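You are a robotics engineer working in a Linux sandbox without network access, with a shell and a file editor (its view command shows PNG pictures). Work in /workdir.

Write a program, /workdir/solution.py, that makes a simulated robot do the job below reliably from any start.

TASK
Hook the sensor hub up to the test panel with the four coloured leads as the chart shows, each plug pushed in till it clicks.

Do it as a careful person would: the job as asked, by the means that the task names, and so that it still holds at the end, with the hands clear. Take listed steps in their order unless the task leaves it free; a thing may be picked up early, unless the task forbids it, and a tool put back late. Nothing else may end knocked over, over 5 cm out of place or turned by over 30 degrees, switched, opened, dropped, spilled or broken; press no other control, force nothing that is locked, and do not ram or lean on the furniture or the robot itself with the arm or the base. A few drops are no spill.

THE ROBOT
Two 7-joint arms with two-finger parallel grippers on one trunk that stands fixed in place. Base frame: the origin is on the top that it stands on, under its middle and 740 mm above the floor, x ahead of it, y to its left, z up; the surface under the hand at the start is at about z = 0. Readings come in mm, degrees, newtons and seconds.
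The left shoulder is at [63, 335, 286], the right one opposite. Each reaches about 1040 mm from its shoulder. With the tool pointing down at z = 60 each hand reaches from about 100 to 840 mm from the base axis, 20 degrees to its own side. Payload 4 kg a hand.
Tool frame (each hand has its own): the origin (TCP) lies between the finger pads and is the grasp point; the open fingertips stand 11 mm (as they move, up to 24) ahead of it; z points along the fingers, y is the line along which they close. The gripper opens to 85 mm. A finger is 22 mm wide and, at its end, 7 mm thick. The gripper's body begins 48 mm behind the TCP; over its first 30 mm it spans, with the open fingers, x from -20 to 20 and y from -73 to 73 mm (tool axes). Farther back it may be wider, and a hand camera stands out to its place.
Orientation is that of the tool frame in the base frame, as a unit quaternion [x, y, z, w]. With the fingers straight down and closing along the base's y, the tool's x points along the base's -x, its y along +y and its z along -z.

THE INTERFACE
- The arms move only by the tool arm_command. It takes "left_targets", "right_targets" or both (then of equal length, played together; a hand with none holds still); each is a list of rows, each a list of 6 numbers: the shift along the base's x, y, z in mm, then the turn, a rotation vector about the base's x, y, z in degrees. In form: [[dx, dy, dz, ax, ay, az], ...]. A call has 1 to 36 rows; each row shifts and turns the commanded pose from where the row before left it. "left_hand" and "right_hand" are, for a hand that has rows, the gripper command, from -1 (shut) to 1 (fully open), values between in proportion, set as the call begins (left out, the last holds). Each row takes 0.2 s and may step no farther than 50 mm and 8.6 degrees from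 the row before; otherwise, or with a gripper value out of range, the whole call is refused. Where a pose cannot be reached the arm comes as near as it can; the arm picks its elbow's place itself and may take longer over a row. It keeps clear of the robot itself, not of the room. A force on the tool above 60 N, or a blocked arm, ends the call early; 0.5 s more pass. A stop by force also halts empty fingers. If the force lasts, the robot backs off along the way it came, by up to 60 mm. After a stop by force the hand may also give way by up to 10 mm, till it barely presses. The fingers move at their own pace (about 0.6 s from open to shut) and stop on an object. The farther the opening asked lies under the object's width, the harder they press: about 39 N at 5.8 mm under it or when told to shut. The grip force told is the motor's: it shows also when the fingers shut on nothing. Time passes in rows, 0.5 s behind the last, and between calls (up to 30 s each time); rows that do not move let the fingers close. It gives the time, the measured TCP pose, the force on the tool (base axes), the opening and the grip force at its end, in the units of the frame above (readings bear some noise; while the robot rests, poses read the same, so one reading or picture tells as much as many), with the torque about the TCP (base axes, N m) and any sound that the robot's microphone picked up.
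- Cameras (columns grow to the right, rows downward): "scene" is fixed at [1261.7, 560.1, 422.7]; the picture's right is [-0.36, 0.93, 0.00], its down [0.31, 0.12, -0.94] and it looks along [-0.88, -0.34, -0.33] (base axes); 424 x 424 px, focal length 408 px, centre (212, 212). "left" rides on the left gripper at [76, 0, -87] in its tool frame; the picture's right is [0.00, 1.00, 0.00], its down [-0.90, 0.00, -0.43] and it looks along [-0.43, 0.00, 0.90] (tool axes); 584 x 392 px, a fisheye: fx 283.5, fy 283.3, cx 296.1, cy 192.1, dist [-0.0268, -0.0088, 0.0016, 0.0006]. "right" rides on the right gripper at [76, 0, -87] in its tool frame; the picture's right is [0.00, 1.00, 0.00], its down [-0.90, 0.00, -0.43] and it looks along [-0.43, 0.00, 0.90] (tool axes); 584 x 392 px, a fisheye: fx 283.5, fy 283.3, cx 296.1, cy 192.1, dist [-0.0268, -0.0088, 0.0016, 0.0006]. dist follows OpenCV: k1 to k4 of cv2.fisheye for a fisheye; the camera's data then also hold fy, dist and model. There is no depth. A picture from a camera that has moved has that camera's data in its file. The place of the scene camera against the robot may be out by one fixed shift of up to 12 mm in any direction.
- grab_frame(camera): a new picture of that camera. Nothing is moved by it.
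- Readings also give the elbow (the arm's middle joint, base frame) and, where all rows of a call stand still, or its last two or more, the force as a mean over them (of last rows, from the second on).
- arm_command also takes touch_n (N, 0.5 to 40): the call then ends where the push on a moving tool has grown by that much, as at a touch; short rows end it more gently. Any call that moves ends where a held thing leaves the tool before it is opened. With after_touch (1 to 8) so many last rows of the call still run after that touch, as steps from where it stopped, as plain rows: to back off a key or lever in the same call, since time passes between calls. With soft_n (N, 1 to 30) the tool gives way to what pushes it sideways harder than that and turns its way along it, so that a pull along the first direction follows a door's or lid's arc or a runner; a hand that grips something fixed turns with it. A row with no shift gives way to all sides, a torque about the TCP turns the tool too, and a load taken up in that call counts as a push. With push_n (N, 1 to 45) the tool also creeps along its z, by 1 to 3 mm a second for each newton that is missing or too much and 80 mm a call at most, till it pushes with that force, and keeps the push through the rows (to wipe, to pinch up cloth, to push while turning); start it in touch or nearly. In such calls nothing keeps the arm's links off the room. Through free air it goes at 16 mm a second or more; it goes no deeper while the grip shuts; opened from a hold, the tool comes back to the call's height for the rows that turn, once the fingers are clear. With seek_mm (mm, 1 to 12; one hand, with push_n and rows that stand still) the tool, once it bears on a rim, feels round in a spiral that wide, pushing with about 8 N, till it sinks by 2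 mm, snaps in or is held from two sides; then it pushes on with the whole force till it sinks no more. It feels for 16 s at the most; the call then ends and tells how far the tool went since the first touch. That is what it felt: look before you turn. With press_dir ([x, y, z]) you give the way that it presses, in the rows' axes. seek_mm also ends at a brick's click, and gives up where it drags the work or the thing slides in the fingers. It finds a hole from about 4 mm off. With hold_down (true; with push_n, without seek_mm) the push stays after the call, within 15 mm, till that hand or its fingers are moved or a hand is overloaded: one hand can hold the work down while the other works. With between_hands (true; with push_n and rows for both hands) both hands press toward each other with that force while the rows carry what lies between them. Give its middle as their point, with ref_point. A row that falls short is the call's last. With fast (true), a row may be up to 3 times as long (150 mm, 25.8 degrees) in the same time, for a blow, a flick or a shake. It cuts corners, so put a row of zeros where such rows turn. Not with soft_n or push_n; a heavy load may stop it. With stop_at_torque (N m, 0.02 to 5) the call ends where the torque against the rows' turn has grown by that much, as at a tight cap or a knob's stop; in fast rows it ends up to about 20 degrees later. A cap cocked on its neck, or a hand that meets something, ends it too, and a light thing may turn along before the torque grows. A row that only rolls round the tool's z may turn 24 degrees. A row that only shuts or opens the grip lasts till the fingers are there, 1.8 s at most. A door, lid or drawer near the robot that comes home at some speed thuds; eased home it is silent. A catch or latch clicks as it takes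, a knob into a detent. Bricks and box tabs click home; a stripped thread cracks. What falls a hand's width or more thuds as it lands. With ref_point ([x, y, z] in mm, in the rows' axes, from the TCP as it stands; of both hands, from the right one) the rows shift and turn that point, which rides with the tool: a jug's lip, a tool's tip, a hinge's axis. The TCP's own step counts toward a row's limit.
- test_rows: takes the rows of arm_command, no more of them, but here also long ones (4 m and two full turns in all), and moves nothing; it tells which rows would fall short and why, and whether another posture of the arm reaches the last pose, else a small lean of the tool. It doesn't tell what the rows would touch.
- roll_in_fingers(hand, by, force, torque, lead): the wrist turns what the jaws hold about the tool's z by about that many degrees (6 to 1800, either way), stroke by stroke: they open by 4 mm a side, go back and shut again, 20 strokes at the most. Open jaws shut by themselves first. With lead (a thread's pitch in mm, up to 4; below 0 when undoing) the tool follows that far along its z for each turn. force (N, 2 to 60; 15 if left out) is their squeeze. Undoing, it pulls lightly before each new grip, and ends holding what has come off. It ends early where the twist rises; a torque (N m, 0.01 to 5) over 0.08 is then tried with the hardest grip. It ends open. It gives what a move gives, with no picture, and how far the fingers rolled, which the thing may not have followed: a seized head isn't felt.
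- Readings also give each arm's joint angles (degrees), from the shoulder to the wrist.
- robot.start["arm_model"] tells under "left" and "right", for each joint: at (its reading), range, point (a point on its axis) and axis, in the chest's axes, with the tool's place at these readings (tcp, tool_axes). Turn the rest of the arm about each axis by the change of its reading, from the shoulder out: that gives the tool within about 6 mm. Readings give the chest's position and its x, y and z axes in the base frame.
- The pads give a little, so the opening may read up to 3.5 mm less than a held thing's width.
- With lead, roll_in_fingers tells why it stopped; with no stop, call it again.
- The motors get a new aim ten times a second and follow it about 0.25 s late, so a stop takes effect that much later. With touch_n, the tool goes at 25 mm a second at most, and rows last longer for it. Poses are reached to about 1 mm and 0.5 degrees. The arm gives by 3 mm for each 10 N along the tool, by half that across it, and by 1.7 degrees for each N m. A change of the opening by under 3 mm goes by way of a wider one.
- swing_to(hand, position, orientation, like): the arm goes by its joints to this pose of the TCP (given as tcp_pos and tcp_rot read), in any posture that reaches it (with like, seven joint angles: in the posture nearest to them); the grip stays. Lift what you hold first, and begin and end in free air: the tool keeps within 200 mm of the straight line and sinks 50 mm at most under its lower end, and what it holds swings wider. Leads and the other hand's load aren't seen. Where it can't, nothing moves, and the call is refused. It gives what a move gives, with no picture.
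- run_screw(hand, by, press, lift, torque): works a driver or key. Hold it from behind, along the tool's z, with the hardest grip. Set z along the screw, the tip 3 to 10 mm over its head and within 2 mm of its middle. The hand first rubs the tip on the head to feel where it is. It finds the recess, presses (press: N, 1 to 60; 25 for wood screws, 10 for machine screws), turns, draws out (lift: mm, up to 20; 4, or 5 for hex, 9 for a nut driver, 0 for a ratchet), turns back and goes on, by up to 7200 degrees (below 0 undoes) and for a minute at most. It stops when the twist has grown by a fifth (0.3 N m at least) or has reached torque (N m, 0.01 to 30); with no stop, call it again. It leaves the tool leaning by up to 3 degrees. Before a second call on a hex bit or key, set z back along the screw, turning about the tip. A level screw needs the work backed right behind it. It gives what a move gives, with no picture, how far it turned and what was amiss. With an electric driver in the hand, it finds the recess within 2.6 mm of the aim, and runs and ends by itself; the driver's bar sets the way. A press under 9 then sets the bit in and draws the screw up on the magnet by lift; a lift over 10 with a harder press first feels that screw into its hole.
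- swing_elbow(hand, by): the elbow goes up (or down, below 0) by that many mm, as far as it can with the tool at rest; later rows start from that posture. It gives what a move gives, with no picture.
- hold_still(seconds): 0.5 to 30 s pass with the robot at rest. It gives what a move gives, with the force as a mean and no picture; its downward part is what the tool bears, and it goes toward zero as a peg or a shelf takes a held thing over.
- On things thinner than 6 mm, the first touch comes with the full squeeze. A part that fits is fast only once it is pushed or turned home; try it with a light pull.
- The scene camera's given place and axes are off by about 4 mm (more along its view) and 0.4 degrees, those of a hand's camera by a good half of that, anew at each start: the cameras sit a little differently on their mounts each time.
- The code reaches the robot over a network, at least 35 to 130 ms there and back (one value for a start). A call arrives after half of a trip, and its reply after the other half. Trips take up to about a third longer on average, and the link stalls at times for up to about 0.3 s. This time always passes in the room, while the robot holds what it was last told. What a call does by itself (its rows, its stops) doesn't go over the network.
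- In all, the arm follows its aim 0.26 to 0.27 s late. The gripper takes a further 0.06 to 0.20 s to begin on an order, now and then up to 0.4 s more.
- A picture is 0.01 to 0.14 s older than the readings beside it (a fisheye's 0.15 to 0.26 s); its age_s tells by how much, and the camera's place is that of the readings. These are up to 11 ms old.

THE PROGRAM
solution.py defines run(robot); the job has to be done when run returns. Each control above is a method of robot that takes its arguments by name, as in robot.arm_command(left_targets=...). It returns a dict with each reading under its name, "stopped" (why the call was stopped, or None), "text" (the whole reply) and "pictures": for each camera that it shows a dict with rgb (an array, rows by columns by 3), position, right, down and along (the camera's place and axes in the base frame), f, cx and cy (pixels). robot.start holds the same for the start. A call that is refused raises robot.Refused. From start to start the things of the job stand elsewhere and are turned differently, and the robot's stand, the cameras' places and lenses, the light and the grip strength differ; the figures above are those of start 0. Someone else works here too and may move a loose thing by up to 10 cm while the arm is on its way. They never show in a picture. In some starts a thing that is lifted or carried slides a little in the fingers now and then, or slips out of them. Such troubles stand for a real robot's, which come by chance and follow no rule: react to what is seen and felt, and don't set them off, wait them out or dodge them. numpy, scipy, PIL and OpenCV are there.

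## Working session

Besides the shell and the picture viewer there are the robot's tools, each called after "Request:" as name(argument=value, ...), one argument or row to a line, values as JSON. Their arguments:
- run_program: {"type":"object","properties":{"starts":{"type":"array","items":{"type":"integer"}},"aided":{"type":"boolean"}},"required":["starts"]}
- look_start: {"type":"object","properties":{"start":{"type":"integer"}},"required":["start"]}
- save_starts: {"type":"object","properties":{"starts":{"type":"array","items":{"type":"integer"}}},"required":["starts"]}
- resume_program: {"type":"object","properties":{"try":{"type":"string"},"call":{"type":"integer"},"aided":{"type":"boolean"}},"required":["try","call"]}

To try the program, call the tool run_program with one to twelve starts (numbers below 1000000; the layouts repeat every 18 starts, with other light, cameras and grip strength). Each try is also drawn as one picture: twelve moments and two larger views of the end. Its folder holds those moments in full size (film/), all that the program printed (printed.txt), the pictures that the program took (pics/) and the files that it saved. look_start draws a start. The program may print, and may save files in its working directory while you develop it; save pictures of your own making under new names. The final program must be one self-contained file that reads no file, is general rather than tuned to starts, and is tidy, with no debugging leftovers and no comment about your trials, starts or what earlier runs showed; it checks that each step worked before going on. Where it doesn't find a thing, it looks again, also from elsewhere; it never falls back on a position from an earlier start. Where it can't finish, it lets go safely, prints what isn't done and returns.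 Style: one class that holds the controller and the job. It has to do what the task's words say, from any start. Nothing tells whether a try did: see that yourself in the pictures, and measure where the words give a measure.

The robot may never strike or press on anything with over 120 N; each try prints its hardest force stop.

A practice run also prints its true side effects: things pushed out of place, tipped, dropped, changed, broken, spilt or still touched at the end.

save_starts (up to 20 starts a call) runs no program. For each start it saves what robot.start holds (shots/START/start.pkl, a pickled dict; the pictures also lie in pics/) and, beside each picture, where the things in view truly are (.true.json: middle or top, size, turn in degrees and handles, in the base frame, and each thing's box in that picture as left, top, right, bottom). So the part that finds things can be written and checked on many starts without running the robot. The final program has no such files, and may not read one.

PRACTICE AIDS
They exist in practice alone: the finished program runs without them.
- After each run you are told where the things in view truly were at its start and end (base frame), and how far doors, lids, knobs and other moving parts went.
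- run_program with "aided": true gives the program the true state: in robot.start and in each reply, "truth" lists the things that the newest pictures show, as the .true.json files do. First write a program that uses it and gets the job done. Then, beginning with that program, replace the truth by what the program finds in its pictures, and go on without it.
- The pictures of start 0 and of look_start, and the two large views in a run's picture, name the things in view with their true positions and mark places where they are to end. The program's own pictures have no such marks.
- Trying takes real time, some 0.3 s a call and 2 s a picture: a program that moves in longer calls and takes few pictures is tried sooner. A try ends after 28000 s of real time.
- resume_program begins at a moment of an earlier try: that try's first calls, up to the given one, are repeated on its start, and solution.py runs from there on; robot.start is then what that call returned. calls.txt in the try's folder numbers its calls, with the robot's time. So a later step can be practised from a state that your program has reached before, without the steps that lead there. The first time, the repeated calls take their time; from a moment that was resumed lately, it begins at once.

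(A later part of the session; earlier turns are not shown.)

```bash
cd /workdir; cat src/00_head* src/10_motion* src/20_camera*
```

```text
"""Hook the sensor hub up to the test panel with the four coloured leads, as the chart shows.

Units are mm, degrees and newtons, in the base frame. A hand's pose is the array
[x, y, z, heading, pitch, roll]: with pitch and roll at zero the fingers point straight down and
the tool's -x, along which a held plug points, has that heading. Headings are not wrapped, so they
also tell how far the wrist is wound.
"""
import contextlib
import itertools

import cv2
import numpy as np
from scipy import ndimage, optimize, sparse
from scipy.sparse import csgraph
from scipy.spatial import cKDTree
from scipy.spatial.transform import Rotation

HANDS = ("left", "right")
UP = np.array([0.0, 0.0, 1.0])
HUES = {"yellow": (39, 72), "orange": (8, 38), "green": (85, 165), "purple": (250, 320)}
PANEL_HUE = (180, 232)
BOX_NAMES = ("hub", "panel")

# The boxes: each has a row of four sockets in its face, with a label over each.
BOX_LENGTH, BOX_DEPTH, BOX_HEIGHT = 192.0, 64.0, 88.0
SOCKET_Z, SOCKET_OFFSETS = 52.0, 45.0 * np.array([-1.5, -0.5, 0.5, 1.5])
RING_RADIUS, HOLE_RADIUS, RING_HEIGHT = 10.5, 6.0, 1.0
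LABEL_RISE, LABEL_SIZE = 24.5, (18.0, 16.0)
CHART_HEIGHT, CHART_LEAN, CHART_MIDDLE = 265.0, 30.0, 190.0

# A plug, along its axis from where the coloured body meets the collar.
PLUG_RADIUS, NOSE_RADIUS, CABLE_RADIUS = 8.0, 4.2, 2.5
PLUG_STATIONS = np.array([-42.0, -33.6, -33.5, -26.0, -19.7, 0.0])
PLUG_RADII = np.array([2.5, 2.5, 3.45, 4.85, 8.0, 8.0])
COLLAR_END, NOSE_END, LEAD_LENGTH = 15.5, 26.0, 560.0
SEATED = NOSE_END - COLLAR_END

# The arm and its hand.
WRIST_BACK, UPPER_ARM, FOREARM = 310.0, 421.0, 314.0
FINGER_TIP, FINGER_WIDTH, FINGER_THICKNESS = 23.5, 22.0, 7.0
FINGER_OUTLINE = np.array([(9.3, 8.4, 0), (9.3, 8.4, -24.5), (9.3, 2.9, -24.5), (9.3, 2.9, 10.3), (9.3, 0, 10.3),
                           (-9.7, 0, 10.3), (-9.7, 0, -24.5)])
CAMERA_PLACE = np.array([76.0, 0.0, -87.0])
CAMERA_AXES = np.array([[0.0, 1.0, 0.0], [-0.903, 0.0, -0.43], [-0.43, 0.0, 0.903]])
FULL_OPENING, GRASP_OPENING = 85.0, 28.0
HIGH, CLEAR, CARRY, HOVER = 335.0, 130.0, 92.0, 80.0     # heights of the TCP
ON_TABLE, OVER_CABLES = 1.0, 6.0                         # heights of the fingertips at a grasp

TOUCH, TUG = 3.0, 5.0                                    # forces that end a descent, and the carrying of a lead
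PUSHES = (14, 18, 22, 28)                                # forces to push a plug in with, one after the other
NOSE_UP = (5.0, 9.0, 2.0)                                # tilts to offer a plug at, as it dips under the push

DEAR = 8.0              # what plugging in may cost before the plug is pulled to a better place instead
POOR = 10.0             # what a step may cost before it is put off till other leads are out of its way
MOST_STEPS = 80         # pulls and attempts to plug in, before giving up
TRACE_STEP = 15.0       # distance between the points along a traced cable


def unit(heading):
    """Level unit vector(s) with that heading."""
    angle = np.radians(heading)
    return np.stack([np.cos(angle), np.sin(angle), np.zeros_like(angle)], -1)


def heading_of(vector):
    """Direction of the vector(s) seen from above."""
    return np.degrees(np.arctan2(vector[..., 1], vector[..., 0]))


def nearest_turn(angle, to=0.0):
    """The angle, plus the whole turns that bring it nearest to another."""
    return to + (angle - to + 180.0) % 360.0 - 180.0


def length(vector):
    """Length of the vector(s)."""
    return np.linalg.norm(vector, axis=-1)


def tool_axes(pose):
    """Matrix whose columns are the tool's axes at the pose(s)."""
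    angles = np.asarray(pose, float)[..., 3:] * [1, -1, 1]
    turn = Rotation.from_euler("ZYX", angles.reshape(-1, 3), degrees=True).as_matrix()
    return (turn * [-1, 1, -1]).reshape(angles.shape[:-1] + (3, 3))


def at_level(pose, z):
    """The pose, drawn back or advanced along the fingers to that height."""
    way = tool_axes(pose)[:, 2]
    return np.r_[pose[:3] + way * (z - pose[2]) / way[2], pose[3:]]


def project(picture, points):
    """Pixels at which a picture shows the points."""
    local = (np.asarray(points, float) - picture["position"]) @ picture["axes"].T
    off = np.hypot(local[..., 0], local[..., 1]) + 1e-9
    if picture.get("model") == "fisheye":
        angle = np.arctan2(off, local[..., 2])
        scale = angle * np.polyval([*picture["dist"][::-1], 1.0], angle ** 2) / off
    else:
        scale = 1.0 / np.maximum(local[..., 2], 1e-3)
    focal = [picture["f"], picture.get("fy", picture["f"])]
    return local[..., :2] * scale[..., None] * focal + [picture["cx"], picture["cy"]]


def rays(picture, pixels):
    """Unit directions in which a hand camera sees the pixels."""
    flat = (np.asarray(pixels, float) - [picture["cx"], picture["cy"]]) / [picture["f"], picture["fy"]]
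    bent = length(flat)[..., None] + 1e-9
    angle = bent
    for _ in range(6):
        angle = bent / np.polyval([*picture["dist"][::-1], 1.0], np.minimum(angle, 1.4) ** 2)
    return np.concatenate([np.sin(angle) * flat / bent, np.cos(angle)], -1) @ picture["axes"]


def at_height(picture, pixels, z):
    """Points at height z that lie behind the pixels."""
    way = rays(picture, pixels)
    return picture["position"] + way * (z - picture["position"][2]) / np.minimum(way[..., 2:], -1e-3)


def sample(picture, layer, points, outside=0.0):
    """Values that a layer of the picture has at the points."""
    pixels = project(picture, points)
    values = ndimage.map_coordinates(layer, [pixels[..., 1].ravel(), pixels[..., 0].ravel()], order=1, cval=outside)
    return values.reshape(pixels.shape[:-1])


def sheet(middle, right, down, width, height, step):
    """Grid of points on a rectangle, rows by columns by 3."""
    across = np.arange(-(width // (2 * step)), width // (2 * step) + 1) * step
    along = np.arange(-(height // (2 * step)), height // (2 * step) + 1) * step
    return middle + across[None, :, None] * right + along[:, None, None] * down


def edges_between(corners):
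    """Edges (runs of points) from corner to corner."""
    return np.array([np.linspace(a, b, 12)[1:-1] for a, b in zip(corners, corners[1:])])


def both_sides(edges):
    """The edges and their mirror images in y, all in the same sense."""
    return np.concatenate([edges * [1, -1, 1], edges[..., ::-1, :]], -3)


def contours(eyes, profile):
    """The edges that a round thing with that profile (x, radius) shows to each of the eyes above it."""
    along, radius = np.moveaxis(edges_between(profile), -1, 0)
    slope = np.gradient(radius, axis=-1) / np.gradient(along, axis=-1)
    cosine = np.clip((radius - slope * (along - eyes[:, None, None, 0])) / eyes[:, None, None, 2], -0.95, 0.95)
    return both_sides(np.stack(np.broadcast_arrays(along, radius * np.sqrt(1 - cosine ** 2), radius * cosine), -1))


def arc(along, radius, spread):
    """An edge that goes round the x axis, by so many degrees to each side of z."""
    angles = np.radians(np.linspace(-spread, spread, 10))
    return np.c_[np.full(10, along), radius * np.sin(angles), radius * np.cos(angles)][None]


def contrast(picture, layer, edges):
    """How clearly a layer of the picture steps down across each edge, from -1 to 1."""
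    pixels = project(picture, edges)
    ways = np.gradient(pixels, axis=-2)
    across = ways[..., ::-1] * [1, -1] / length(ways)[..., None]
    sides = [ndimage.map_coordinates(layer, np.moveaxis(pixels + side * across, -1, 0)[::-1], order=1)
             for side in (0.9, -0.9)]
    return np.tanh((sides[0] - sides[1]) / 0.7).mean(-1)


def grid_around(middle, steps, counts):
    """All points that lie up to so many steps from the middle, along each axis."""
    spans = [range(-count, count + 1) for count in np.broadcast_to(counts, len(middle))]
    return middle + np.array(list(itertools.product(*spans))) * steps


def climb(score, start, *stages):
    """The best point by a score, sought on one grid (steps, counts) after the other."""
    for stage in stages:
        points = grid_around(start, *stage)
        start = points[score(points).argmax()]
    return start


def gap_to_block(points, low, high):
    """Distance from an axis-aligned block, below zero inside it."""
    out = np.maximum(np.subtract(low, points), np.subtract(points, high))
    return length(np.maximum(out, 0)) + np.minimum(out.max(-1), 0)


def gap_to_rod(points, start, end, radius):
    """Distance from a rod with round ends."""
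    axis = np.subtract(end, start)
    share = np.clip((points - start) @ axis / (axis @ axis), 0, 1)
    return length(points - start - share[..., None] * axis) - radius


def gap_to_post(points, foot, radius, height):
    """Distance from an upright cylinder."""
    side, top = length(points[..., :2] - foot[:2]) - radius, points[..., 2] - height
    return np.hypot(np.maximum(side, 0), np.maximum(top, 0)) + np.minimum(np.maximum(side, top), 0)


class HookUp:
    """The controller and the job."""

    def __init__(self, robot):
        self.robot = robot
        self.now = robot.start
        chest = np.array(self.now["chest position"], float)
        self.shoulder, self.shoulder_sense, self.wrist_sense = {}, {}, {}
        for hand in HANDS:
            model = self.now["arm_model"][hand]
            self.shoulder[hand] = chest + [*model["point"][0][:2], 0.0]
            self.shoulder_sense[hand] = np.sign(model["axis"][0][2])
            self.wrist_sense[hand] = -np.sign(np.dot(model["axis"][6], model["tool_axes"][2]))
        self.opening = dict.fromkeys(HANDS, FULL_OPENING)
        self.camera_shifts = {hand: [] for hand in HANDS}
        self.boxes = []        # middle of the socket row, and the heading in which a plug goes in
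        self.sockets = []      # box, place in its row, the colour it takes, and whether that is in
        self.leads = {}        # per colour: its loose plugs and the points of its cable
        self.failures = []     # the steps that came to nothing since the last plug went in
        self.sounds = set()    # "snap" of a plug going in, "pop" of one coming out
        self.hold = dict.fromkeys(HANDS)    # a held plug's x, z and tilt in the tool frame

    # ---------------------------------------------------------------- the arms

    def pose(self, hand):
        """The measured pose, its heading wound as far as the last joint is."""
        axes = Rotation.from_quat(self.now[hand + "_tcp_rot"]).as_matrix()
        angles = Rotation.from_matrix(axes * [-1, 1, -1]).as_euler("ZYX", degrees=True) * [1, -1, 1]
        pose = np.r_[self.now[hand + "_tcp_pos"], angles]
        wound = 180.0 + self.wrist_sense[hand] * self.now[hand + "_joint angles"][6]
        pose[3] = nearest_turn(pose[3], heading_of(self.wrist(hand, pose)) + wound)
        return pose

    def wrist(self, hand, poses):
        """Where the wrist is at the pose(s), from the shoulder."""
        return poses[..., :3] - WRIST_BACK * tool_axes(poses)[..., 2] - self.shoulder[hand]

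    def reach_margin(self, hand, poses, elbow_share=0.6):
        """How far the pose(s) lie within what the arm's length and its wrist allow with the elbow up."""
        wrist, axes = self.wrist(hand, poses), tool_axes(poses)
        span, bearing = length(wrist), heading_of(wrist)
        bend = np.arccos(np.clip((FOREARM ** 2 + span ** 2 - UPPER_ARM ** 2) / (2 * FOREARM * span), -1, 1))
        slope = (np.arcsin(wrist[..., 2] / span) - bend)[..., None]
        forearm = np.cos(slope) * unit(bearing) + np.sin(slope) * UP
        under = np.sin(slope) * unit(bearing) - np.cos(slope) * UP
        hinge = np.cross(forearm, axes[..., 2])
        wound = nearest_turn(np.degrees(np.arctan2(-(hinge * axes[..., 0]).sum(-1), (hinge * axes[..., 1]).sum(-1))),
                             poses[..., 3] - bearing)
        elbow_help = np.degrees(np.arctan(elbow_share * np.tan(np.minimum(bend, 1.3))))
        return np.min([UPPER_ARM + FOREARM - 15 - span, length(wrist[..., :2]) - 265, 2 * (140 - abs(bearing)),
                       2 * (170 + elbow_help - abs(wound - 180)), 300 * ((under * axes[..., 2]).sum(-1) - 0.12),
                       300 * ((forearm * axes[..., 2]).sum(-1) + 0.36)], 0)

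    def windings(self, hand, pose):
        """The pose with each winding of the wrist that the arm can take up, the nearest first."""
        middle = nearest_turn(pose[3], heading_of(self.wrist(hand, pose)) + 180)
        poses = [np.r_[pose[:3], middle + turn, pose[4:]] for turn in (0, -360, 360)]
        present = self.pose(hand)[3]
        return sorted((p for p in poses if self.reach_margin(hand, p) > 0), key=lambda p: abs(p[3] - present))

    @staticmethod
    def hand_balls(opening):
        """Balls [x, y, z, radius] in the tool frame that cover the hand."""
        pad, knuckle = opening / 2, 52.0 + 0.25 * min(opening, 50.0)
        tip = FINGER_TIP - max(opening - 30.0, 0.0) ** 2 / 240
        half = [(pad + 3.5, tip - 3.5, 3.5), (pad + 5, tip - 15, 5), (pad + 7, tip - 30, 6)]
        balls = [(x, side * y, z, r) for y, z, r in half for x in (-7.5, 7.5) for side in (-1, 1)]
        link = np.linspace((pad + 21, tip - 49.5), (knuckle, -69), 5)
        balls += [(x, side * y, z, 8) for y, z in link for x in (-9, 9) for side in (-1, 1)]
        balls += [(0, 0, -55, 22), (0, 0, -90, 40), (0, -35, -80, 22), (0, 35, -80, 22), (-45, 0, -85, 24),
                  (-45, 0, -110, 24), (82, 0, -98, 25), (45, -22, -160, 32), (45, 22, -160, 32)]
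        balls += [(0, 0, z, 46) for z in range(-130, -311, -45)]
        return np.array(balls, float)

    @staticmethod
    def in_tool(hold):
        """A held plug's point and axis in the tool frame."""
        tilt = np.radians(hold[2])
        return np.array([hold[0], 0.0, hold[1]]), np.array([-np.cos(tilt), 0.0, np.sin(tilt)])

    def box_frame(self, box, points):
        """Points as (to the right, out of the face, height), seen from before the box."""
        offset = points - box["middle"] * [1, 1, 0]
        return offset @ np.array([unit(box["heading"] - 90), -unit(box["heading"]), UP]).T

    def gap_to_fixtures(self, points):
        """Distance from the boxes and from the robot's trunk and arm bases."""
        origin = np.zeros(3)
        gaps = [gap_to_post(points, origin, 51, 88), gap_to_block(points, (-112, -32, 86), (82, 32, 125)),
                gap_to_rod(points, np.array([0.0, 0, 110]), (-190, 0, 810), 18)]
        for foot in self.shoulder.values():
            gaps += [gap_to_post(points, foot, 52, 200), gap_to_rod(points, foot - 30 * UP, foot + 10 * UP, 90)]
        for box in self.boxes:
            gaps.append(gap_to_block(self.box_frame(box, points), (-BOX_LENGTH / 2, -BOX_DEPTH, -50),
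                                     (BOX_LENGTH / 2, RING_HEIGHT, BOX_HEIGHT)))
        return np.min(gaps, 0)

    def gap_to_chart(self, points):
        """Distance from the room behind the boxes, anywhere in which the chart may stand."""
        if not self.boxes:
            return points[..., 2] - CHART_HEIGHT
        right, out, height = np.moveaxis(self.box_frame(self.bench(), points), -1, 0)
< truncated lines 305-320 >
...ixtures(points), self.gap_to_chart(points)]
        for socket in self.sockets:
            if socket["filled"]:
                mouth, way = self.mouth(socket)
                gaps += [gap_to_rod(points, mouth, mouth - 30 * way, PLUG_RADIUS),
                         gap_to_rod(points, mouth, mouth - 46 * way, 4)]
        other = HANDS[hand == "left"]
        shoulder = self.shoulder[other]
        if once_parked:
            joints = [shoulder, shoulder + (self.parking_place(other) - shoulder) * (0.2, 0.2, 0) + UPPER_ARM * UP]
        else:
            pose = self.pose(other)
            joints = [shoulder, np.array(self.now[other + "_elbow"]), shoulder + self.wrist(other, pose), pose[:3]]
        gaps += [gap_to_rod(points, a, b, r) for a, b, r in zip(joints, joints[1:], (60, 60, 100))]
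        return (np.min(gaps, 0) - balls[:, 3]).min(-1)

    def mouth(self, socket):
        """The middle of a socket's ring, and the way in."""
        box = self.boxes[socket["box"]]
        way = unit(box["heading"])
        return box["middle"] + SOCKET_OFFSETS[socket["place"]] * unit(box["heading"] - 90) - RING_HEIGHT * way, way

    @staticmethod
    def between(waypoints, stride=40.0, turn=8.0):
        """Poses along the waypoints, a row apart, with short rows at each leg's ends."""
        poses = [waypoints[0]]
        for start, end in zip(waypoints, waypoints[1:]):
            rows = max(length(end[:3] - start[:3]) / stride, abs(end[3:] - start[3:]).sum() / turn)
            if rows > 1e-3:
                shares = np.ones(int(np.ceil(rows)))
                if rows > 1:
                    shares = np.r_[0.4, shares, 0.4]
                poses += list(start + np.outer(np.cumsum(shares) / shares.sum(), end - start))
        return np.array(poses)

    @staticmethod
    def rows_along(poses):
        """The rows of an arm command that lead from pose to pose."""
        turns = Rotation.from_matrix(tool_axes(poses))
        return np.c_[np.diff(poses[:, :3], axis=0), (turns[1:] * turns[:-1].inv()).as_rotvec(degrees=True)].tolist()

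    def command(self, hand, rows, opening=None, **options):
        """Send rows to an arm, and keep the readings and sounds that come back."""
        if opening is not None:
            self.opening[hand] = opening
            options[hand + "_hand"] = 2 * opening / FULL_OPENING - 1
        self.now = self.robot.arm_command(**{hand + "_targets": rows}, **options)
        self.sounds |= {sound for sound in ("snap", "pop") if sound in str(self.now.get("heard"))}
        return self.now

    def grip(self, hand, opening):
        """Set the fingers, and tell the opening that they come to."""
        return self.command(hand, [[0.0] * 6] * 3, opening)[hand + "_opening"]

    def move(self, hand, *waypoints, stride=40.0, opening=None, **options):
        """Go straight from waypoint to waypoint; false if the arm was stopped."""
        poses = self.between([self.pose(hand), *waypoints], stride)
        rows = self.rows_along(poses) if len(poses) > 1 else []
        for first in range(0, len(rows), 36):
            if self.command(hand, rows[first:first + 36], opening, **options)["stopped"]:
                return False
        return True

    def arrived(self, hand, pose, tolerance=8.0):
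        """Whether the hand is at the pose."""
        off = self.pose(hand) - pose
        return length(off[:3]) < tolerance and abs(off[3:]).max() < tolerance / 2

    def can_follow(self, hand, waypoints):
        """Ask the robot whether the arm gets along the waypoints from where it is."""
        poses = [self.pose(hand)]
        for end in waypoints:
            count = int(abs(end[3] - poses[-1][3]) // 90) + 1
            poses += list(np.linspace(poses[-1], end, count + 1)[1:])
        try:
            reply = self.robot.test_rows(**{hand + "_targets": self.rows_along(np.array(poses))})
        except self.robot.Refused:
            return False
        return hand + " hand would fall short" not in reply

    def route(self, hand, goal, start=None, lowest=CLEAR, opening=None):
        """Waypoints of a clear way to the goal, or None: up, across (round the shoulder if need be) and down."""
        ends = np.array([self.pose(hand) if start is None else start, goal])
        highest = HIGH + 50 if lowest >= CLEAR else lowest + 80
        if length(ends[1, :2] - ends[0, :2]) < 25 and abs(ends[1, 3] - ends[0, 3]) < 25:
            lowest = min(lowest, ends[:, 2].max())
        first, last = lifted = np.array([at_level(end, max(end[2], lowest)) for end in ends])
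        wanted = min(15.0, self.clearance(hand, np.r_[ends, lifted], opening).min() - 2)
        slack = min(0.0, self.reach_margin(hand, ends[0]) - 2)

        def shortfall(vias):
            poses = self.between([ends[0], first, *vias, last, goal], 20.0)
            gaps, reach = self.clearance(hand, poses, opening), self.reach_margin(hand, poses)
            passable = gaps.min() > min(4.0, self.clearance(hand, ends, opening).min() - 2) and reach.min() > slack
            return not passable, np.maximum(wanted - gaps, 0).sum() + np.maximum(slack - reach, 0).sum()

        def arcs():
            yield np.zeros((0, 6))
            foot, shares = self.shoulder[hand] * [1, 1, 0], np.linspace(0, 1, 5)
            bearings, radii = heading_of(lifted[:, :3] - foot), length(lifted[:, :2] - foot[:2])
            heights = np.linspace(lowest, highest, 5)
            for height, bulge, kept in itertools.product(heights, (0, 80, -80, 160), (np.s_[1:-1], np.s_[:])):
                vias = np.linspace(first, last, 5)
                radius = np.interp(shares, (0, 1), radii) + bulge * np.sin(np.pi * shares)
                vias[:, :2] = (foot + radius[:, None] * unit(np.interp(shares, (0, 1), bearings)))[:, :2]
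                vias[:, 2] = np.maximum(vias[:, 2], height)
                yield vias[kept]

        def nudges():
            random = np.random.default_rng(0)
            for _ in range(300):
                vias = best[1].copy() if len(best[1]) else np.linspace(first, last, 5)[1:-1]
                vias[random.integers(len(vias)), :4] += random.normal(size=4) * (50, 50, 40, 20)
                vias[:, 2] = np.clip(vias[:, 2], lowest, highest)
                yield vias

        best = ((True, np.inf), None)
        for vias in itertools.chain(arcs(), nudges()):
            best = min(best, (shortfall(vias), vias), key=lambda entry: entry[0])
            if best[0] == (False, 0):
                break
        return None if best[0][0] else [first, *best[1], last, goal]

    def follow_route(self, hand, goal, opening=None, lowest=CLEAR, **options):
        """Go to the goal by a clear way; true if the hand got there."""
        waypoints = self.route(hand, goal, lowest=lowest, opening=opening)
        if waypoints is None or not self.can_follow(hand, waypoints):
            return False
        return self.move(hand, *waypoints, opening=opening, **options) and self.arrived(hand, goal)

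    def travel(self, hand, goal, opening=None):
        """Take the empty hand to the goal with the other one parked, untwisting the arm first if need be."""
        self.park(HANDS[hand == "left"])
        if self.follow_route(hand, goal, opening):
            return True
        return self.twisted(hand) and self.park(hand) and self.follow_route(hand, goal, opening)

    def carry(self, hand, goal):
        """Take what the hand holds to the goal, unless the lead comes taut on the way."""
        return self.follow_route(hand, goal, lowest=CARRY, touch_n=TUG)

    def parking_place(self, hand):
        """Where a hand waits, high up on its own side."""
        return self.shoulder[hand] * [1, 1, 0] + 400 * unit(70.0 * np.sign(self.shoulder[hand][1])) + (HIGH + 25) * UP

    def parked(self, hand):
        """Whether the hand is at its parking place."""
        return length(self.now[hand + "_tcp_pos"] - self.parking_place(hand)) < 30

    def plain_posture(self, hand):
        """About the joint angles of a parked arm whose elbow stands over the line from shoulder to wrist."""
        bearing = heading_of(self.wrist(hand, self.pose(hand)))
        first, last = float(self.shoulder_sense[hand] * bearing), self.now[hand + "_joint angles"][6]
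        return [first, 12.0, 0.0, 90.0, 0.0, 80.0, last]

    def twisted(self, hand):
        """Whether the first joint is so far from its plain angle that it may come to its end."""
        return abs(self.now[hand + "_joint angles"][0] - self.plain_posture(hand)[0]) > 60

    def park(self, hand):
        """Take a hand up and out to its own side, and untwist the arm there."""
        if self.parked(hand):
            return True
        present, goal = self.pose(hand), np.r_[self.parking_place(hand), 0, 0, 0]
        wound = present[3] - heading_of(self.wrist(hand, present))
        goal[3] = heading_of(self.wrist(hand, goal)) + np.clip(wound, 30, 330)
        if not self.follow_route(hand, goal):
            return False
        if self.twisted(hand):
            with contextlib.suppress(self.robot.Refused):
                self.now = self.robot.swing_to(hand=hand, position=list(self.now[hand + "_tcp_pos"]),
                                               orientation=list(self.now[hand + "_tcp_rot"]),
                                               like=self.plain_posture(hand))
        return True

    # ---------------------------------------------------------------- pictures

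    @staticmethod
    def develop(picture):
        """A picture with square axes, the colour cast taken out, and the layers used to find things."""
        picture = dict(picture, position=np.array(picture["position"], float),
                       cx=picture["cx"] - 0.5, cy=picture["cy"] - 0.5)
        left, _, right = np.linalg.svd(np.array([picture["right"], picture["down"], picture["along"]], float))
        picture["axes"] = left @ right
        rgb = picture["rgb"].astype(np.float32) / 255
        top, low = rgb.max(-1), rgb.min(-1)
        plain = (top > 0.25) & (top < 0.97) & (top - low < 0.38 * top)
        grey = np.median(rgb[plain] / rgb[plain].mean(-1, keepdims=True), 0) if plain.any() else 1.0
        rgb = (rgb / grey).astype(np.float32)
        picture["grey"] = rgb.mean(-1)
        picture["chroma"] = rgb.max(-1) - rgb.min(-1)
        smooth = cv2.GaussianBlur(rgb, (0, 0), 0.6)
        picture["hue"], picture["saturation"], _ = cv2.split(cv2.cvtColor(smooth, cv2.COLOR_RGB2HSV))
        return picture

    @staticmethod
    def coloured(picture, hues, saturation=0.3, chroma=0.1):
        """Mask of the pixels that are clearly of those hues."""
        return ((picture["hue"] > hues[0]) & (picture["hue"] < hues[1]) & (picture["saturation"] > saturation)
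                & (picture["chroma"] > chroma))

    def camera_shift(self, hand, picture):
        """How far the camera sits off its given place, from where the picture shows the open fingers' edges."""
        shade, pose = np.log(picture["grey"] + 0.03), self.pose(hand)
        edges = both_sides(edges_between(FINGER_OUTLINE + [0, self.now[hand + "_opening"] / 2, 0]))
        edges = pose[:3] + edges @ tool_axes(pose).T

        def clearness(shifts):
            return contrast(picture, shade, edges - (shifts @ picture["axes"])[:, None, None]).mean(-1)

        return climb(clearness, np.zeros(3), ((0.8, 0.8, 1.4), 8), (0.3, 3), (0.08, 3))

    def from_hand(self, hand, picture):
        """A hand camera's picture, with the camera's true place."""
        picture, shifts = self.develop(picture), self.camera_shifts[hand]
        if self.now[hand + "_opening"] > FULL_OPENING - 1 and len(shifts) < 3:
            shifts.append(self.camera_shift(hand, picture))
        if shifts:
            picture["position"] += np.median(shifts, 0) @ picture["axes"]
        return picture

    def photograph(self, hand):
        """A picture from the hand's camera, once the arm is at rest."""
        self.now = self.robot.hold_still(seconds=0.5)
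        return self.from_hand(hand, self.robot.grab_frame(camera=hand)["pictures"][hand])

    def viewpoints(self, points, facing, places, hands=HANDS):
        """Hands and poses that put a camera at one of the places with the points in view, the best first."""
        sight = points[None] - places[:, None]
        distance = length(sight)
        lines = points[None, :, None] - sight[:, :, None] * np.linspace(0.08, 0.9, 22)[:, None]
        unhidden = self.gap_to_fixtures(lines).min(-1) > 0
        sharpness = np.maximum(-sight @ facing / distance, 0) ** 0.5 / distance * unhidden
        options = []
        for hand in hands:
            present = self.pose(hand)
            for heading, pitch in itertools.product(np.arange(0.0, 360.0, 15.0), (0.0, 20.0, 35.0)):
                poses = np.c_[places, np.tile([heading, pitch, 0], (len(places), 1))]
                axes = tool_axes(poses[0])
                poses[:, :3] -= axes @ CAMERA_PLACE
                poses[:, 3] = nearest_turn(heading, heading_of(self.wrist(hand, poses)) + 180)
                local = sight @ axes @ CAMERA_AXES.T
                off_axis = np.arctan2(length(local[..., :2]), local[..., 2])
                row = off_axis * local[..., 1] / (length(local[..., :2]) + 1e-9)
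                seen = (off_axis < 0.95) & (row > -0.62) & (row < 0.08) & (sharpness > 0)
                effort = (length(poses[:, :3] - present[:3]) / 4000 + abs(poses[:, 3] - present[3]) / 1200
                          + pitch / 300 + 0.25 * self.parked(hand))
                worth = np.log(np.where(seen, sharpness, 1e-8)).mean(1) - effort
                usable = self.reach_margin(hand, poses, elbow_share=0.0) > 20
                options += [(w, hand, pose) for w, pose in zip(worth[usable], poses[usable])]
        for _, hand, pose in sorted(options, key=lambda option: -option[0])[:300]:
            if self.clearance(hand, pose, FULL_OPENING, once_parked=True) > 25:
                yield hand, pose

    def views(self, points, facing, places, count=3, skip=0):
        """Pictures of the points, each from another of the places, for as long as more are asked for."""
        used = []
        for hand, pose in self.viewpoints(points, facing, places):
            if len(used) >= skip + count + 4 or count == 0:
                return
            if all(length(pose[:3] - earlier[:3]) > 50 for earlier in used):
                used.append(pose)
                if len(used) > skip and self.travel(hand, pose, FULL_OPENING):
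                    count -= 1
                    yield self.photograph(hand)

    @staticmethod
    def lattice(box, rights, outs, heights):
        """Points before a box, by their places to the right, out of its face and over the table."""
        grid = np.array(list(itertools.product(rights, outs, heights)), float)
        return box["middle"] * [1, 1, 0] + grid @ np.array([unit(box["heading"] - 90), -unit(box["heading"]), UP])
```

```bash
cd /workdir; cat src/50_leads* src/60_plan*
```

```text
    # ---------------------------------------------------------------- the leads

    def lead_pixels(self, picture, colour):
        """Mask of the pixels that have a lead's colour."""
        return self.coloured(picture, HUES[colour], 0.42 if colour in ("yellow", "orange") else 0.27, 0.08)

    @staticmethod
    def plug_outline(picture, directions, point, axis):
        """For each ray, how far it is within a plug's coloured part (in pixels), and where along the plug it passes."""
        offset = point - picture["position"]
        stations = np.arange(-44.0, 10.0, 1.0)
        centres = offset + stations[:, None] * axis
        misses = np.sqrt(np.maximum((centres ** 2).sum(-1) - (directions @ centres.T) ** 2, 0))
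        inside = (np.interp(stations, PLUG_STATIONS, PLUG_RADII) - misses).max(-1)
        slant = directions @ axis
        sine = np.sqrt(1 - slant ** 2)
        along = (slant * (directions @ offset) - offset @ axis) / sine ** 2
        aside = np.cross(directions, axis) @ offset / sine
        surface = along - np.sqrt(np.maximum(PLUG_RADIUS ** 2 - aside ** 2, 0)) * slant / sine
        return np.minimum(inside, -surface * sine) * picture["f"] / length(offset), along, aside

    def fit_plug(self, picture, colour, place, guesses, stiffness):
        """Fit a plug's outline to the picture. place turns numbers into the plug's point and axis; the best of
        the guesses is refined and held near by the stiffness. Gives the numbers, and the share that matches."""
        own = self.lead_pixels(picture, colour)
        point, _ = place(guesses[0])
        column, row = project(picture, point).astype(int)
        reach = int(58 * picture["f"] / length(point - picture["position"]))
        window = np.s_[max(row - reach, 0):max(row + reach, 1), max(column - reach, 0):max(column + reach, 1)]
        if own[window].sum() < 12:
            return guesses[0], 0.0
        chroma = (picture["chroma"] * ndimage.binary_dilation(own, iterations=2))[window]
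        cover = np.clip(chroma / np.maximum(0.9 * ndimage.maximum_filter(chroma, 5), 0.1), 0, 1)
        hidden = np.any([self.lead_pixels(picture, other)[window] for other in HUES if other != colour], 0)
        usable = ~ndimage.binary_dilation(hidden)
        pixels = np.moveaxis(np.indices(own.shape)[::-1], 0, -1)[window]
        shuffled = np.random.default_rng(0).permutation(usable.sum())
        directions, cover = rays(picture, pixels[usable][shuffled]), cover[usable][shuffled]

        def near(numbers, every=1):
            _, along, aside = self.plug_outline(picture, directions[::every], *place(numbers))
            return np.flatnonzero((along > -41) & (along < 18) & (abs(aside) < 12)) * every

        def drawn(numbers, chosen):
            return 0.5 + 0.5 * np.tanh(self.plug_outline(picture, directions[chosen], *place(numbers))[0])

        def match(numbers, every=1):
            chosen = near(numbers, every)
            model = drawn(numbers, chosen)
            return np.minimum(model, cover[chosen]).sum() / (np.maximum(model, cover[chosen]).sum() + 1e-6)

        guess = max(guesses, key=lambda g: match(g, len(cover) // 2500 + 1))
        change = np.zeros(len(guess))
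        for _ in range(2):
            chosen = near(guess + change)
            change = optimize.least_squares(lambda x: np.r_[drawn(guess + x, chosen) - cover[chosen], x * stiffness],
                                            change, max_nfev=15, xtol=1e-3).x
        return guess + change, match(guess + change)

    def see_leads(self, picture):
        """Per colour, the loose plugs that the picture shows on the table and the points of the cable."""
        bench = self.bench()
        open_view = np.ones(picture["grey"].shape, np.uint8)
        for socket in self.sockets:
            if socket["filled"]:
                mouth, way = self.mouth(socket)
                for point in mouth - np.arange(10, 56, 4)[:, None] * way:
                    radius = 11 * picture["f"] / length(point - picture["position"])
                    cv2.circle(open_view, tuple(project(picture, point).astype(int)), int(radius), 0, -1)
        leads, thinnest = {}, int(1 + 1.6 * picture["f"] / picture["position"][2])
        for colour in HUES:
            own = ndimage.binary_opening(self.lead_pixels(picture, colour), np.ones((thinnest, thinnest)))
            patches, _ = ndimage.label(own, np.ones((3, 3)))
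            own &= (np.bincount(patches.ravel()) >= 14)[patches] & (open_view > 0)
            pixels = np.argwhere(own)[:, ::-1]
            points = at_height(picture, pixels, CABLE_RADIUS + 0.5)
            right, out, _ = self.box_frame(bench, points).T
            sight = points - picture["position"]
            keep = (out > -80) & (out < 520) & (abs(right) < 620) & (length(sight) < -2.4 * sight[:, 2])
            keep &= self.gap_to_fixtures(points) > 0
            own[tuple(pixels[~keep].T[::-1])] = False
            _, cell, size = np.unique(points[keep, :2] // 3, axis=0, return_inverse=True, return_counts=True)
            cable = np.array([np.bincount(cell.ravel(), values) / size for values in points[keep].T]).T
            leads[colour] = {"plugs": self.find_plugs(picture, colour, own), "cable": cable.reshape(-1, 3)}
        return leads

    def find_plugs(self, picture, colour, own):
        """Plugs at the thick places of a lead."""
        crossing = np.any([self.lead_pixels(picture, other) for other in HUES if other != colour], 0)
        closed = ndimage.binary_closing(own, np.ones((3, 3)), int(900 / picture["position"][2]) + 1)
        bridged = closed & ndimage.binary_dilation(crossing)
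        depth = cv2.distanceTransform((own | bridged).astype(np.uint8), cv2.DIST_L2, cv2.DIST_MASK_PRECISE)
        pixels = np.argwhere(depth > 1.9)
        points = at_height(picture, pixels[:, ::-1], PLUG_RADIUS)
        widths = (2 * depth[tuple(pixels.T)] - 1) * length(points - picture["position"]) / picture["f"]
        plugs = []
        for _ in range(5):
            if not len(widths) or widths.max() < 11:
                break
            around = length(points - points[widths.argmax()]) < 14
            middle = points[around & (widths > 0.75 * widths.max())].mean(0)
            headings = np.arange(0.0, 360.0, 20.0)
            guesses = np.c_[(middle + 11 * unit(headings))[:, :2], headings]
            fits = [self.fit_plug(picture, colour, lambda g: (np.r_[g[:2], PLUG_RADIUS], unit(g[2])), half, 0.01)
                    for half in np.split(guesses, 2)]
            (x, y, heading), match = max(fits, key=lambda fit: fit[1])
            point = np.array([x, y, PLUG_RADIUS])
            axis, aside = unit(heading), unit(heading + 90)
            collar = sample(picture, picture["grey"], sheet(point + 7 * axis, axis, aside, 8, 10, 1.0), 1.0)
            nose = sample(picture, picture["grey"], sheet(point + 21 * axis, axis, aside, 6, 6, 1.0), 1.0)
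            dark_nose = np.percentile(nose, 30) < 0.35 * np.percentile(collar, 80)
            if match > (0.66 if dark_nose else 0.82) and all(length(point - plug["point"]) > 18 for plug in plugs):
                body = point + np.arange(-22, 13)[:, None] * axis
                plugs.append({"colour": colour, "point": point, "heading": heading, "match": match,
                              "covered": sample(picture, crossing.astype(np.float32), body).sum() > 2,
                              "range": length(point - picture["position"])})
            apart = length(points - middle) > 19
            points, widths = points[apart], widths[apart]
        return plugs

    def closeness(self, picture, points):
        """How well a hand camera's picture shows points on the table; 0 for those that are hidden or out of it."""
        (column, row), sight = project(picture, points).T, points - picture["position"]
        lines = points[:, None] - sight[:, None] * np.linspace(0.08, 0.9, 22)[:, None]
        shown = (abs(column - picture["cx"]) < 260) & (row > 0) & (row < 215) & (length(sight) < -2.4 * sight[:, 2])
        return (shown & (self.gap_to_fixtures(lines).min(-1) > 0)) / length(sight)

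    def look_at_leads(self, skip):
        """Look down on each half of the bench; skip leaves out so many of the best places to look from."""
        bench, pictures = self.bench(), []
        working = min(HANDS, key=self.parked)
        first = 1 if self.box_frame(bench, self.pose(working)[:3])[0] > 0 else -1
        for side in (first, -first):
            points = self.lattice(bench, side * np.array([30, 140, 270, 420]), (20, 170, 320), (PLUG_RADIUS,))
            places = self.lattice(bench, side * np.arange(110, 331, 40), range(80, 301, 40), (300, 360))
            pictures += self.views(points, UP, places, 1, skip)
        self.leads = {colour: {"plugs": [], "cable": np.zeros((0, 3))} for colour in HUES}
        for k, picture in enumerate(pictures):
            for colour, seen in self.see_leads(picture).items():
                closeness = np.array([self.closeness(other, seen["cable"]) for other in pictures])
                lead = self.leads[colour]
                lead["plugs"] += seen["plugs"]
                lead["cable"] = np.r_[lead["cable"], seen["cable"][closeness[k] == closeness.max(0)]]
        for colour, lead in self.leads.items():
            plugs = []
            for plug in sorted(lead["plugs"], key=lambda plug: plug["range"] / 3000 - plug["match"]):
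                if all(length(plug["point"] - other["point"]) > 35 for other in plugs):
                    plugs.append(plug)
            lead["plugs"] = plugs[:len(self.open_sockets(colour))]

    @staticmethod
    def find_again(thing, leads):
        """The plug, or the piece of cable, that lies nearest to where one was seen before; None if there is none."""
        lead = leads[thing["colour"]]
        if "match" in thing:
            near = [plug for plug in lead["plugs"] if length(plug["point"] - thing["point"]) < 130]
            return min(near, key=lambda plug: length(plug["point"] - thing["point"]), default=None)
        distances = length(lead["cable"] - thing["point"])
        if distances.min(initial=np.inf) > 30:
            return None
        piece = lead["cable"][length(lead["cable"] - lead["cable"][distances.argmin()]) < 15]
        return dict(thing, point=piece.mean(0), heading=heading_of(np.linalg.svd(piece - piece.mean(0))[2][0]))

    def trace(self, colour):
        """Evenly spaced points along a lead, from one end of what was seen of it to the other."""
        points = self.leads[colour]["cable"]
        if len(points) < 30:
            return points[:0]
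        tree = cKDTree(points)
        links = csgraph.minimum_spanning_tree(tree.sparse_distance_matrix(tree, 130.0))
        _, parts = csgraph.connected_components(links, directed=False)
        path = [np.flatnonzero(parts == np.bincount(parts).argmax())[0]]
        for _ in range(2):
            distances, previous = csgraph.dijkstra(links, directed=False, indices=path[0], return_predecessors=True)
            path = [np.where(np.isfinite(distances), distances, -1).argmax()]
        while previous[path[-1]] >= 0:
            path.append(previous[path[-1]])
        line = ndimage.gaussian_filter1d(points[path], 2.5, axis=0, mode="nearest")
        along = np.r_[0, np.cumsum(length(np.diff(line, axis=0)))]
        return np.array([np.interp(np.arange(0, along[-1], TRACE_STEP), along, values) for values in line.T]).T

    # ---------------------------------------------------------------- choosing the next step

    def open_sockets(self, colour):
        """The empty sockets that take a colour, from left to right."""
        sockets = [socket for socket in self.sockets if socket["colour"] == colour and not socket["filled"]]
        return sorted(sockets, key=self.side_of)

    def side_of(self, socket):
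        """-1 for a socket of the left box, 1 for one of the right box."""
        return np.sign(self.box_frame(self.bench(), self.mouth(socket)[0])[0])

    def socket_for(self, plug):
        """The socket that a plug goes into: while there are two, the one on its own side of the lead."""
        behind = np.r_[self.leads[plug["colour"]]["cable"], [plug["point"] - unit(plug["heading"])]]
        offset = plug["point"] - behind.mean(0)
        return self.open_sockets(plug["colour"])[-1 if offset @ unit(self.bench()["heading"] - 90) > 0 else 0]

    @staticmethod
    def other_leads(colour, leads):
        """Points on the other leads' cables, and points along their plugs' axes."""
        others = [lead for other, lead in leads.items() if other != colour]
        plugs = [plug["point"] + along * unit(plug["heading"]) for lead in others for plug in lead["plugs"]
                 for along in range(-20, 21, 5)]
        return np.concatenate([lead["cable"] for lead in others]), np.reshape(plugs, (-1, 3))

    def crowding(self, thing, point, leads):
        """Whether another cable lies where the fingers would shut, and whether they can't get at the thing at all."""
        cables, plugs = self.other_leads(thing["colour"], leads)
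        frame = np.array([unit(thing["heading"]), unit(thing["heading"] + 90)]).T
        sweep = np.array([FINGER_WIDTH / 2 + 2, GRASP_OPENING / 2 + FINGER_THICKNESS + 2])
        crowded = (abs((cables - point) @ frame) < sweep).all(1).sum() > 1
        hemmed_in = (abs((plugs - point) @ frame) < sweep + PLUG_RADIUS).all(1).any()
        return crowded, hemmed_in or (thing["covered"] if "match" in thing else crowded)

    @staticmethod
    def grasp_pose(point, angles, gap):
        """The pose with those angles that has the fingers about the point, their tips that far over the table."""
        pose = np.r_[point, angles]
        axes = tool_axes(pose)
        height = gap + abs(axes[2]) @ (FINGER_WIDTH / 2, GRASP_OPENING / 2 + FINGER_THICKNESS, FINGER_TIP)
        return at_level(pose, height)

    def strain(self, hand, poses):
        """A cost for poses near the arm's limits or near things; infinite for those out of the question."""
        if self.reach_margin(hand, poses).min() < 3:
            return np.inf
        gap = self.clearance(hand, poses, GRASP_OPENING, once_parked=True).min()
        if gap < 4:
            return np.inf
        return np.clip((25 - self.reach_margin(hand, poses, 0.0).min()) / 25, 0, 2) + max(12 - gap, 0) / 8

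    def grasps(self, thing, leads, slides=(-10, -3, -15, -24, 6), pitches=(0, 15, -15, 32, -32)):
        """Ways to take hold of a plug, or of a cable at a point, from either side, each with its cost."""
        plug = "match" in thing
        for slide in slides if plug else (0,):
            point = thing["point"] + slide * unit(thing["heading"])
            crowded, blocked = self.crowding(thing, point, leads)
            gap = OVER_CABLES if crowded and plug else ON_TABLE
            rolls = (0, 12, -12) if plug and not crowded else (0,)
            for hand, reverse, pitch, roll in itertools.product(HANDS, (0, 180), pitches, rolls):
                for pose in self.windings(hand, self.grasp_pose(point, (thing["heading"] + reverse, pitch, roll), gap)):
                    descent = np.array([at_level(pose, CLEAR), at_level(pose, HOVER), pose])
                    cost = (self.strain(hand, descent) + 3.5 * crowded + 8 * blocked
                            + 0.7 * (plug and slide != -10) + abs(pitch) / 20 + abs(roll) / 8 + reverse / 600
                            + 0.4 * self.parked(hand) + self.past_failures(hand, pose))
                    if np.isfinite(cost):
                        yield {"cost": cost, "thing": thing, "hand": hand, "pose": pose, "gap": gap, "blocked": blocked}

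    def past_failures(self, hand, pose):
        """A cost for grasping where, and more for grasping as, it came to nothing before."""
        return sum(2.5 + 2.5 * (failure["hand"] == hand and abs(failure["pose"][3] - pose[3]) < 45)
                   for failure in self.failures if length(failure["pose"][:2] - pose[:2]) < 35)

    @staticmethod
    def hold_on(plug, pose):
        """How a plug on the table sits in fingers that shut on it at the pose."""
        axes = tool_axes(pose)
        point, axis = (plug["point"] - pose[:3]) @ axes, unit(plug["heading"]) @ axes
        return np.array([point[0], point[2], np.degrees(np.arctan2(axis[2], -axis[0]))])

    def before(self, socket, hold, heading, distance, nose_up=NOSE_UP[0]):
        """The pose, of about that heading, in which a held plug points at the socket with its nose that far off."""
        mouth, way = self.mouth(socket)
        point, axis = self.in_tool(hold)
        pitch = nearest_turn(2 * hold[2]) / 2 - nose_up * np.sign(axis[0])
        pose = np.r_[mouth, heading + nearest_turn(2 * (heading_of(way) - heading)) / 2, pitch, 0.0]
        pose[:3] -= distance * way + tool_axes(pose) @ (point + NOSE_END * axis)
        return pose

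    def insertions(self, plug, socket, leads):
        """Ways to bring a plug into its socket, turning it so that the lead makes no loop, each with its cost."""
        turn = nearest_turn(self.boxes[socket["box"]]["heading"] - plug["heading"], 90 * self.side_of(socket))
        for grasp in self.grasps(plug, leads, (-10, -3, -15), (0, 15, -15)):
            hand, heading, hold = grasp["hand"], grasp["pose"][3] + turn, self.hold_on(plug, grasp["pose"])
            poses = np.array([self.before(socket, hold, heading, 30), self.before(socket, hold, heading, -SEATED, 2.0)])
            cost = grasp["cost"] + self.strain(hand, poses)
            if np.isfinite(cost):
                yield dict(grasp, cost=cost, socket=socket, goal=np.r_[poses[0, :2], CARRY, poses[0, 3:]])

    def transfers(self, thing, place, leads):
        """Ways to take a plug, or a point of a cable, to a place on the table, each with its cost."""
        for grasp in self.grasps(thing, leads):
            goal = np.r_[grasp["pose"][:2] + (place - thing["point"])[:2], grasp["pose"][2:]]
            cost = grasp["cost"] + self.strain(grasp["hand"], np.array([goal, at_level(goal, CARRY)]))
            if np.isfinite(cost):
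                yield dict(grasp, cost=cost, place=place, goal=at_level(goal, CARRY))

    def roominess(self, socket, points):
        """How well a plug would lie at the points, up to 1: clear of things, in reach of an arm that serves it."""
        def reach(hand, places):
            poses = np.c_[places, heading_of(places - self.shoulder[hand]) + 180, np.zeros((len(places), 2))]
            return self.reach_margin(hand, poses)

        mouth, way = self.mouth(socket)
        reaches = [reach(hand, points + 20 * UP) for hand in HANDS if reach(hand, np.array([mouth - 66 * way]))[0] > 3]
        others = np.concatenate([*self.other_leads(socket["colour"], self.leads), [mouth]])
        right, out, _ = self.box_frame(self.bench(), points).T
        return np.min([np.max(reaches or [np.zeros(len(points))], 0) / 60,
                       (self.gap_to_fixtures(points + 60 * UP) - 40) / 80,
                       (self.gap_to_fixtures(points + 270 * UP) - 35) / 40,
                       (out - 30) / 60, (330 - out) / 60, (460 - abs(right)) / 60,
                       0.2 + cKDTree(others).query(points)[0] / 55, np.ones(len(points))], 0)

    def line_from_end(self, socket):
        """Points along a lead from its end that is meant for the socket, and where it leaves a plug that is in."""
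        line, anchor = self.trace(socket["colour"]), None
        outward = self.side_of(socket) * self.box_frame(self.bench(), line)[:, 0]
        for other in self.sockets:
            if other["colour"] == socket["colour"] and other["filled"]:
                mouth, way = self.mouth(other)
                anchor = mouth - 50 * way
                outward = length(line - anchor)
        return (line[::-1] if len(line) and outward[0] < outward[-1] else line), anchor

    def cheapest_pull(self, socket, plugs):
        """The best way to pull the end of a lead that is meant for the socket to a better place, if there is any."""
        colour, (line, anchor) = socket["colour"], self.line_from_end(socket)
        things = [(0.0, plug) for plug in plugs]
        if len(line) > 8:
            seen = cKDTree(self.leads[colour]["cable"]).query(line)[0] < 4
            headings = heading_of(np.gradient(line, axis=0))
            things += [(k * TRACE_STEP, {"colour": colour, "point": line[k], "heading": headings[k]})
                       for k in range(4, len(line) - (4 if anchor is None else 7)) if seen[k - 1:k + 2].all()]
        shifts = np.concatenate([distance * unit(np.arange(0.0, 360.0, 22.5)) for distance in (60, 100, 150, 210)])
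        best = {"cost": np.inf}
        for along, thing in things:
            if next(self.grasps(thing, self.leads), None) is None:
                continue
            tail, places = line[0] - thing["point"] if along else np.zeros(3), thing["point"] + shifts
            trailing = np.tile(thing["point"] + tail, (len(shifts), 1))
            for share in np.linspace(0, 1, 12):
                offset = trailing - (thing["point"] + share * shifts)
                trailing -= offset * np.maximum(1 - length(tail) / (length(offset) + 1e-9), 0)[:, None]
            stiffness = 1 / (1 + (along / 70) ** 2)
            room = (stiffness * self.roominess(socket, places + tail)
                    + (1 - stiffness) * self.roominess(socket, trailing))
            moved = stiffness * length(shifts) + (1 - stiffness) * length(trailing - thing["point"] - tail)
            costs = 6 * (1 - room) + 5 * np.maximum(1 - moved / 60, 0) + length(shifts) / 200 + along / 150
            out = self.box_frame(self.bench(), places)[:, 1]
            costs[(out < 50) | (out > 300)] = np.inf
            if anchor is not None:
                slack = max(LEAD_LENGTH - along - 100, length(thing["point"] - anchor))
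                costs[length(places - anchor) > slack] = np.inf
            for k in np.argsort(costs)[:12]:
                if costs[k] < best["cost"]:
                    options = [dict(option, cost=option["cost"] + costs[k], socket=socket)
                               for option in self.transfers(thing, places[k], self.leads)]
                    best = min([best, *options], key=lambda option: option["cost"])
        return best

    def next_step(self):
        """What to do next, or None. The ends nearest the middle go first, before other leads come to lie on them."""
        ranked = []
        for socket in self.sockets:
            if socket["filled"]:
                continue
            plugs = [plug for plug in self.leads[socket["colour"]]["plugs"] if self.socket_for(plug) is socket]
            options = [option for plug in plugs for option in self.insertions(plug, socket, self.leads)]
            step = min(options, key=lambda option: option["cost"], default={"cost": np.inf})
            if step["cost"] > DEAR:
                step = min(step, self.cheapest_pull(socket, plugs), key=lambda option: option["cost"])
            if np.isfinite(step["cost"]):
                end = plugs[0]["point"] if plugs else self.line_from_end(socket)[0][0]
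                remoteness = length(self.box_frame(self.bench(), end) * (1, 0.7, 0))
                urgency = 5 * ("place" in step) if plugs else -5
                trouble = step["cost"] / 2 + 4 * max(step["cost"] - POOR, 0) + 1.5 * socket["tries"]
                ranked.append((remoteness / 30 + trouble - urgency, step))
        return min(ranked, key=lambda entry: entry[0], default=(0, None))[1]
```

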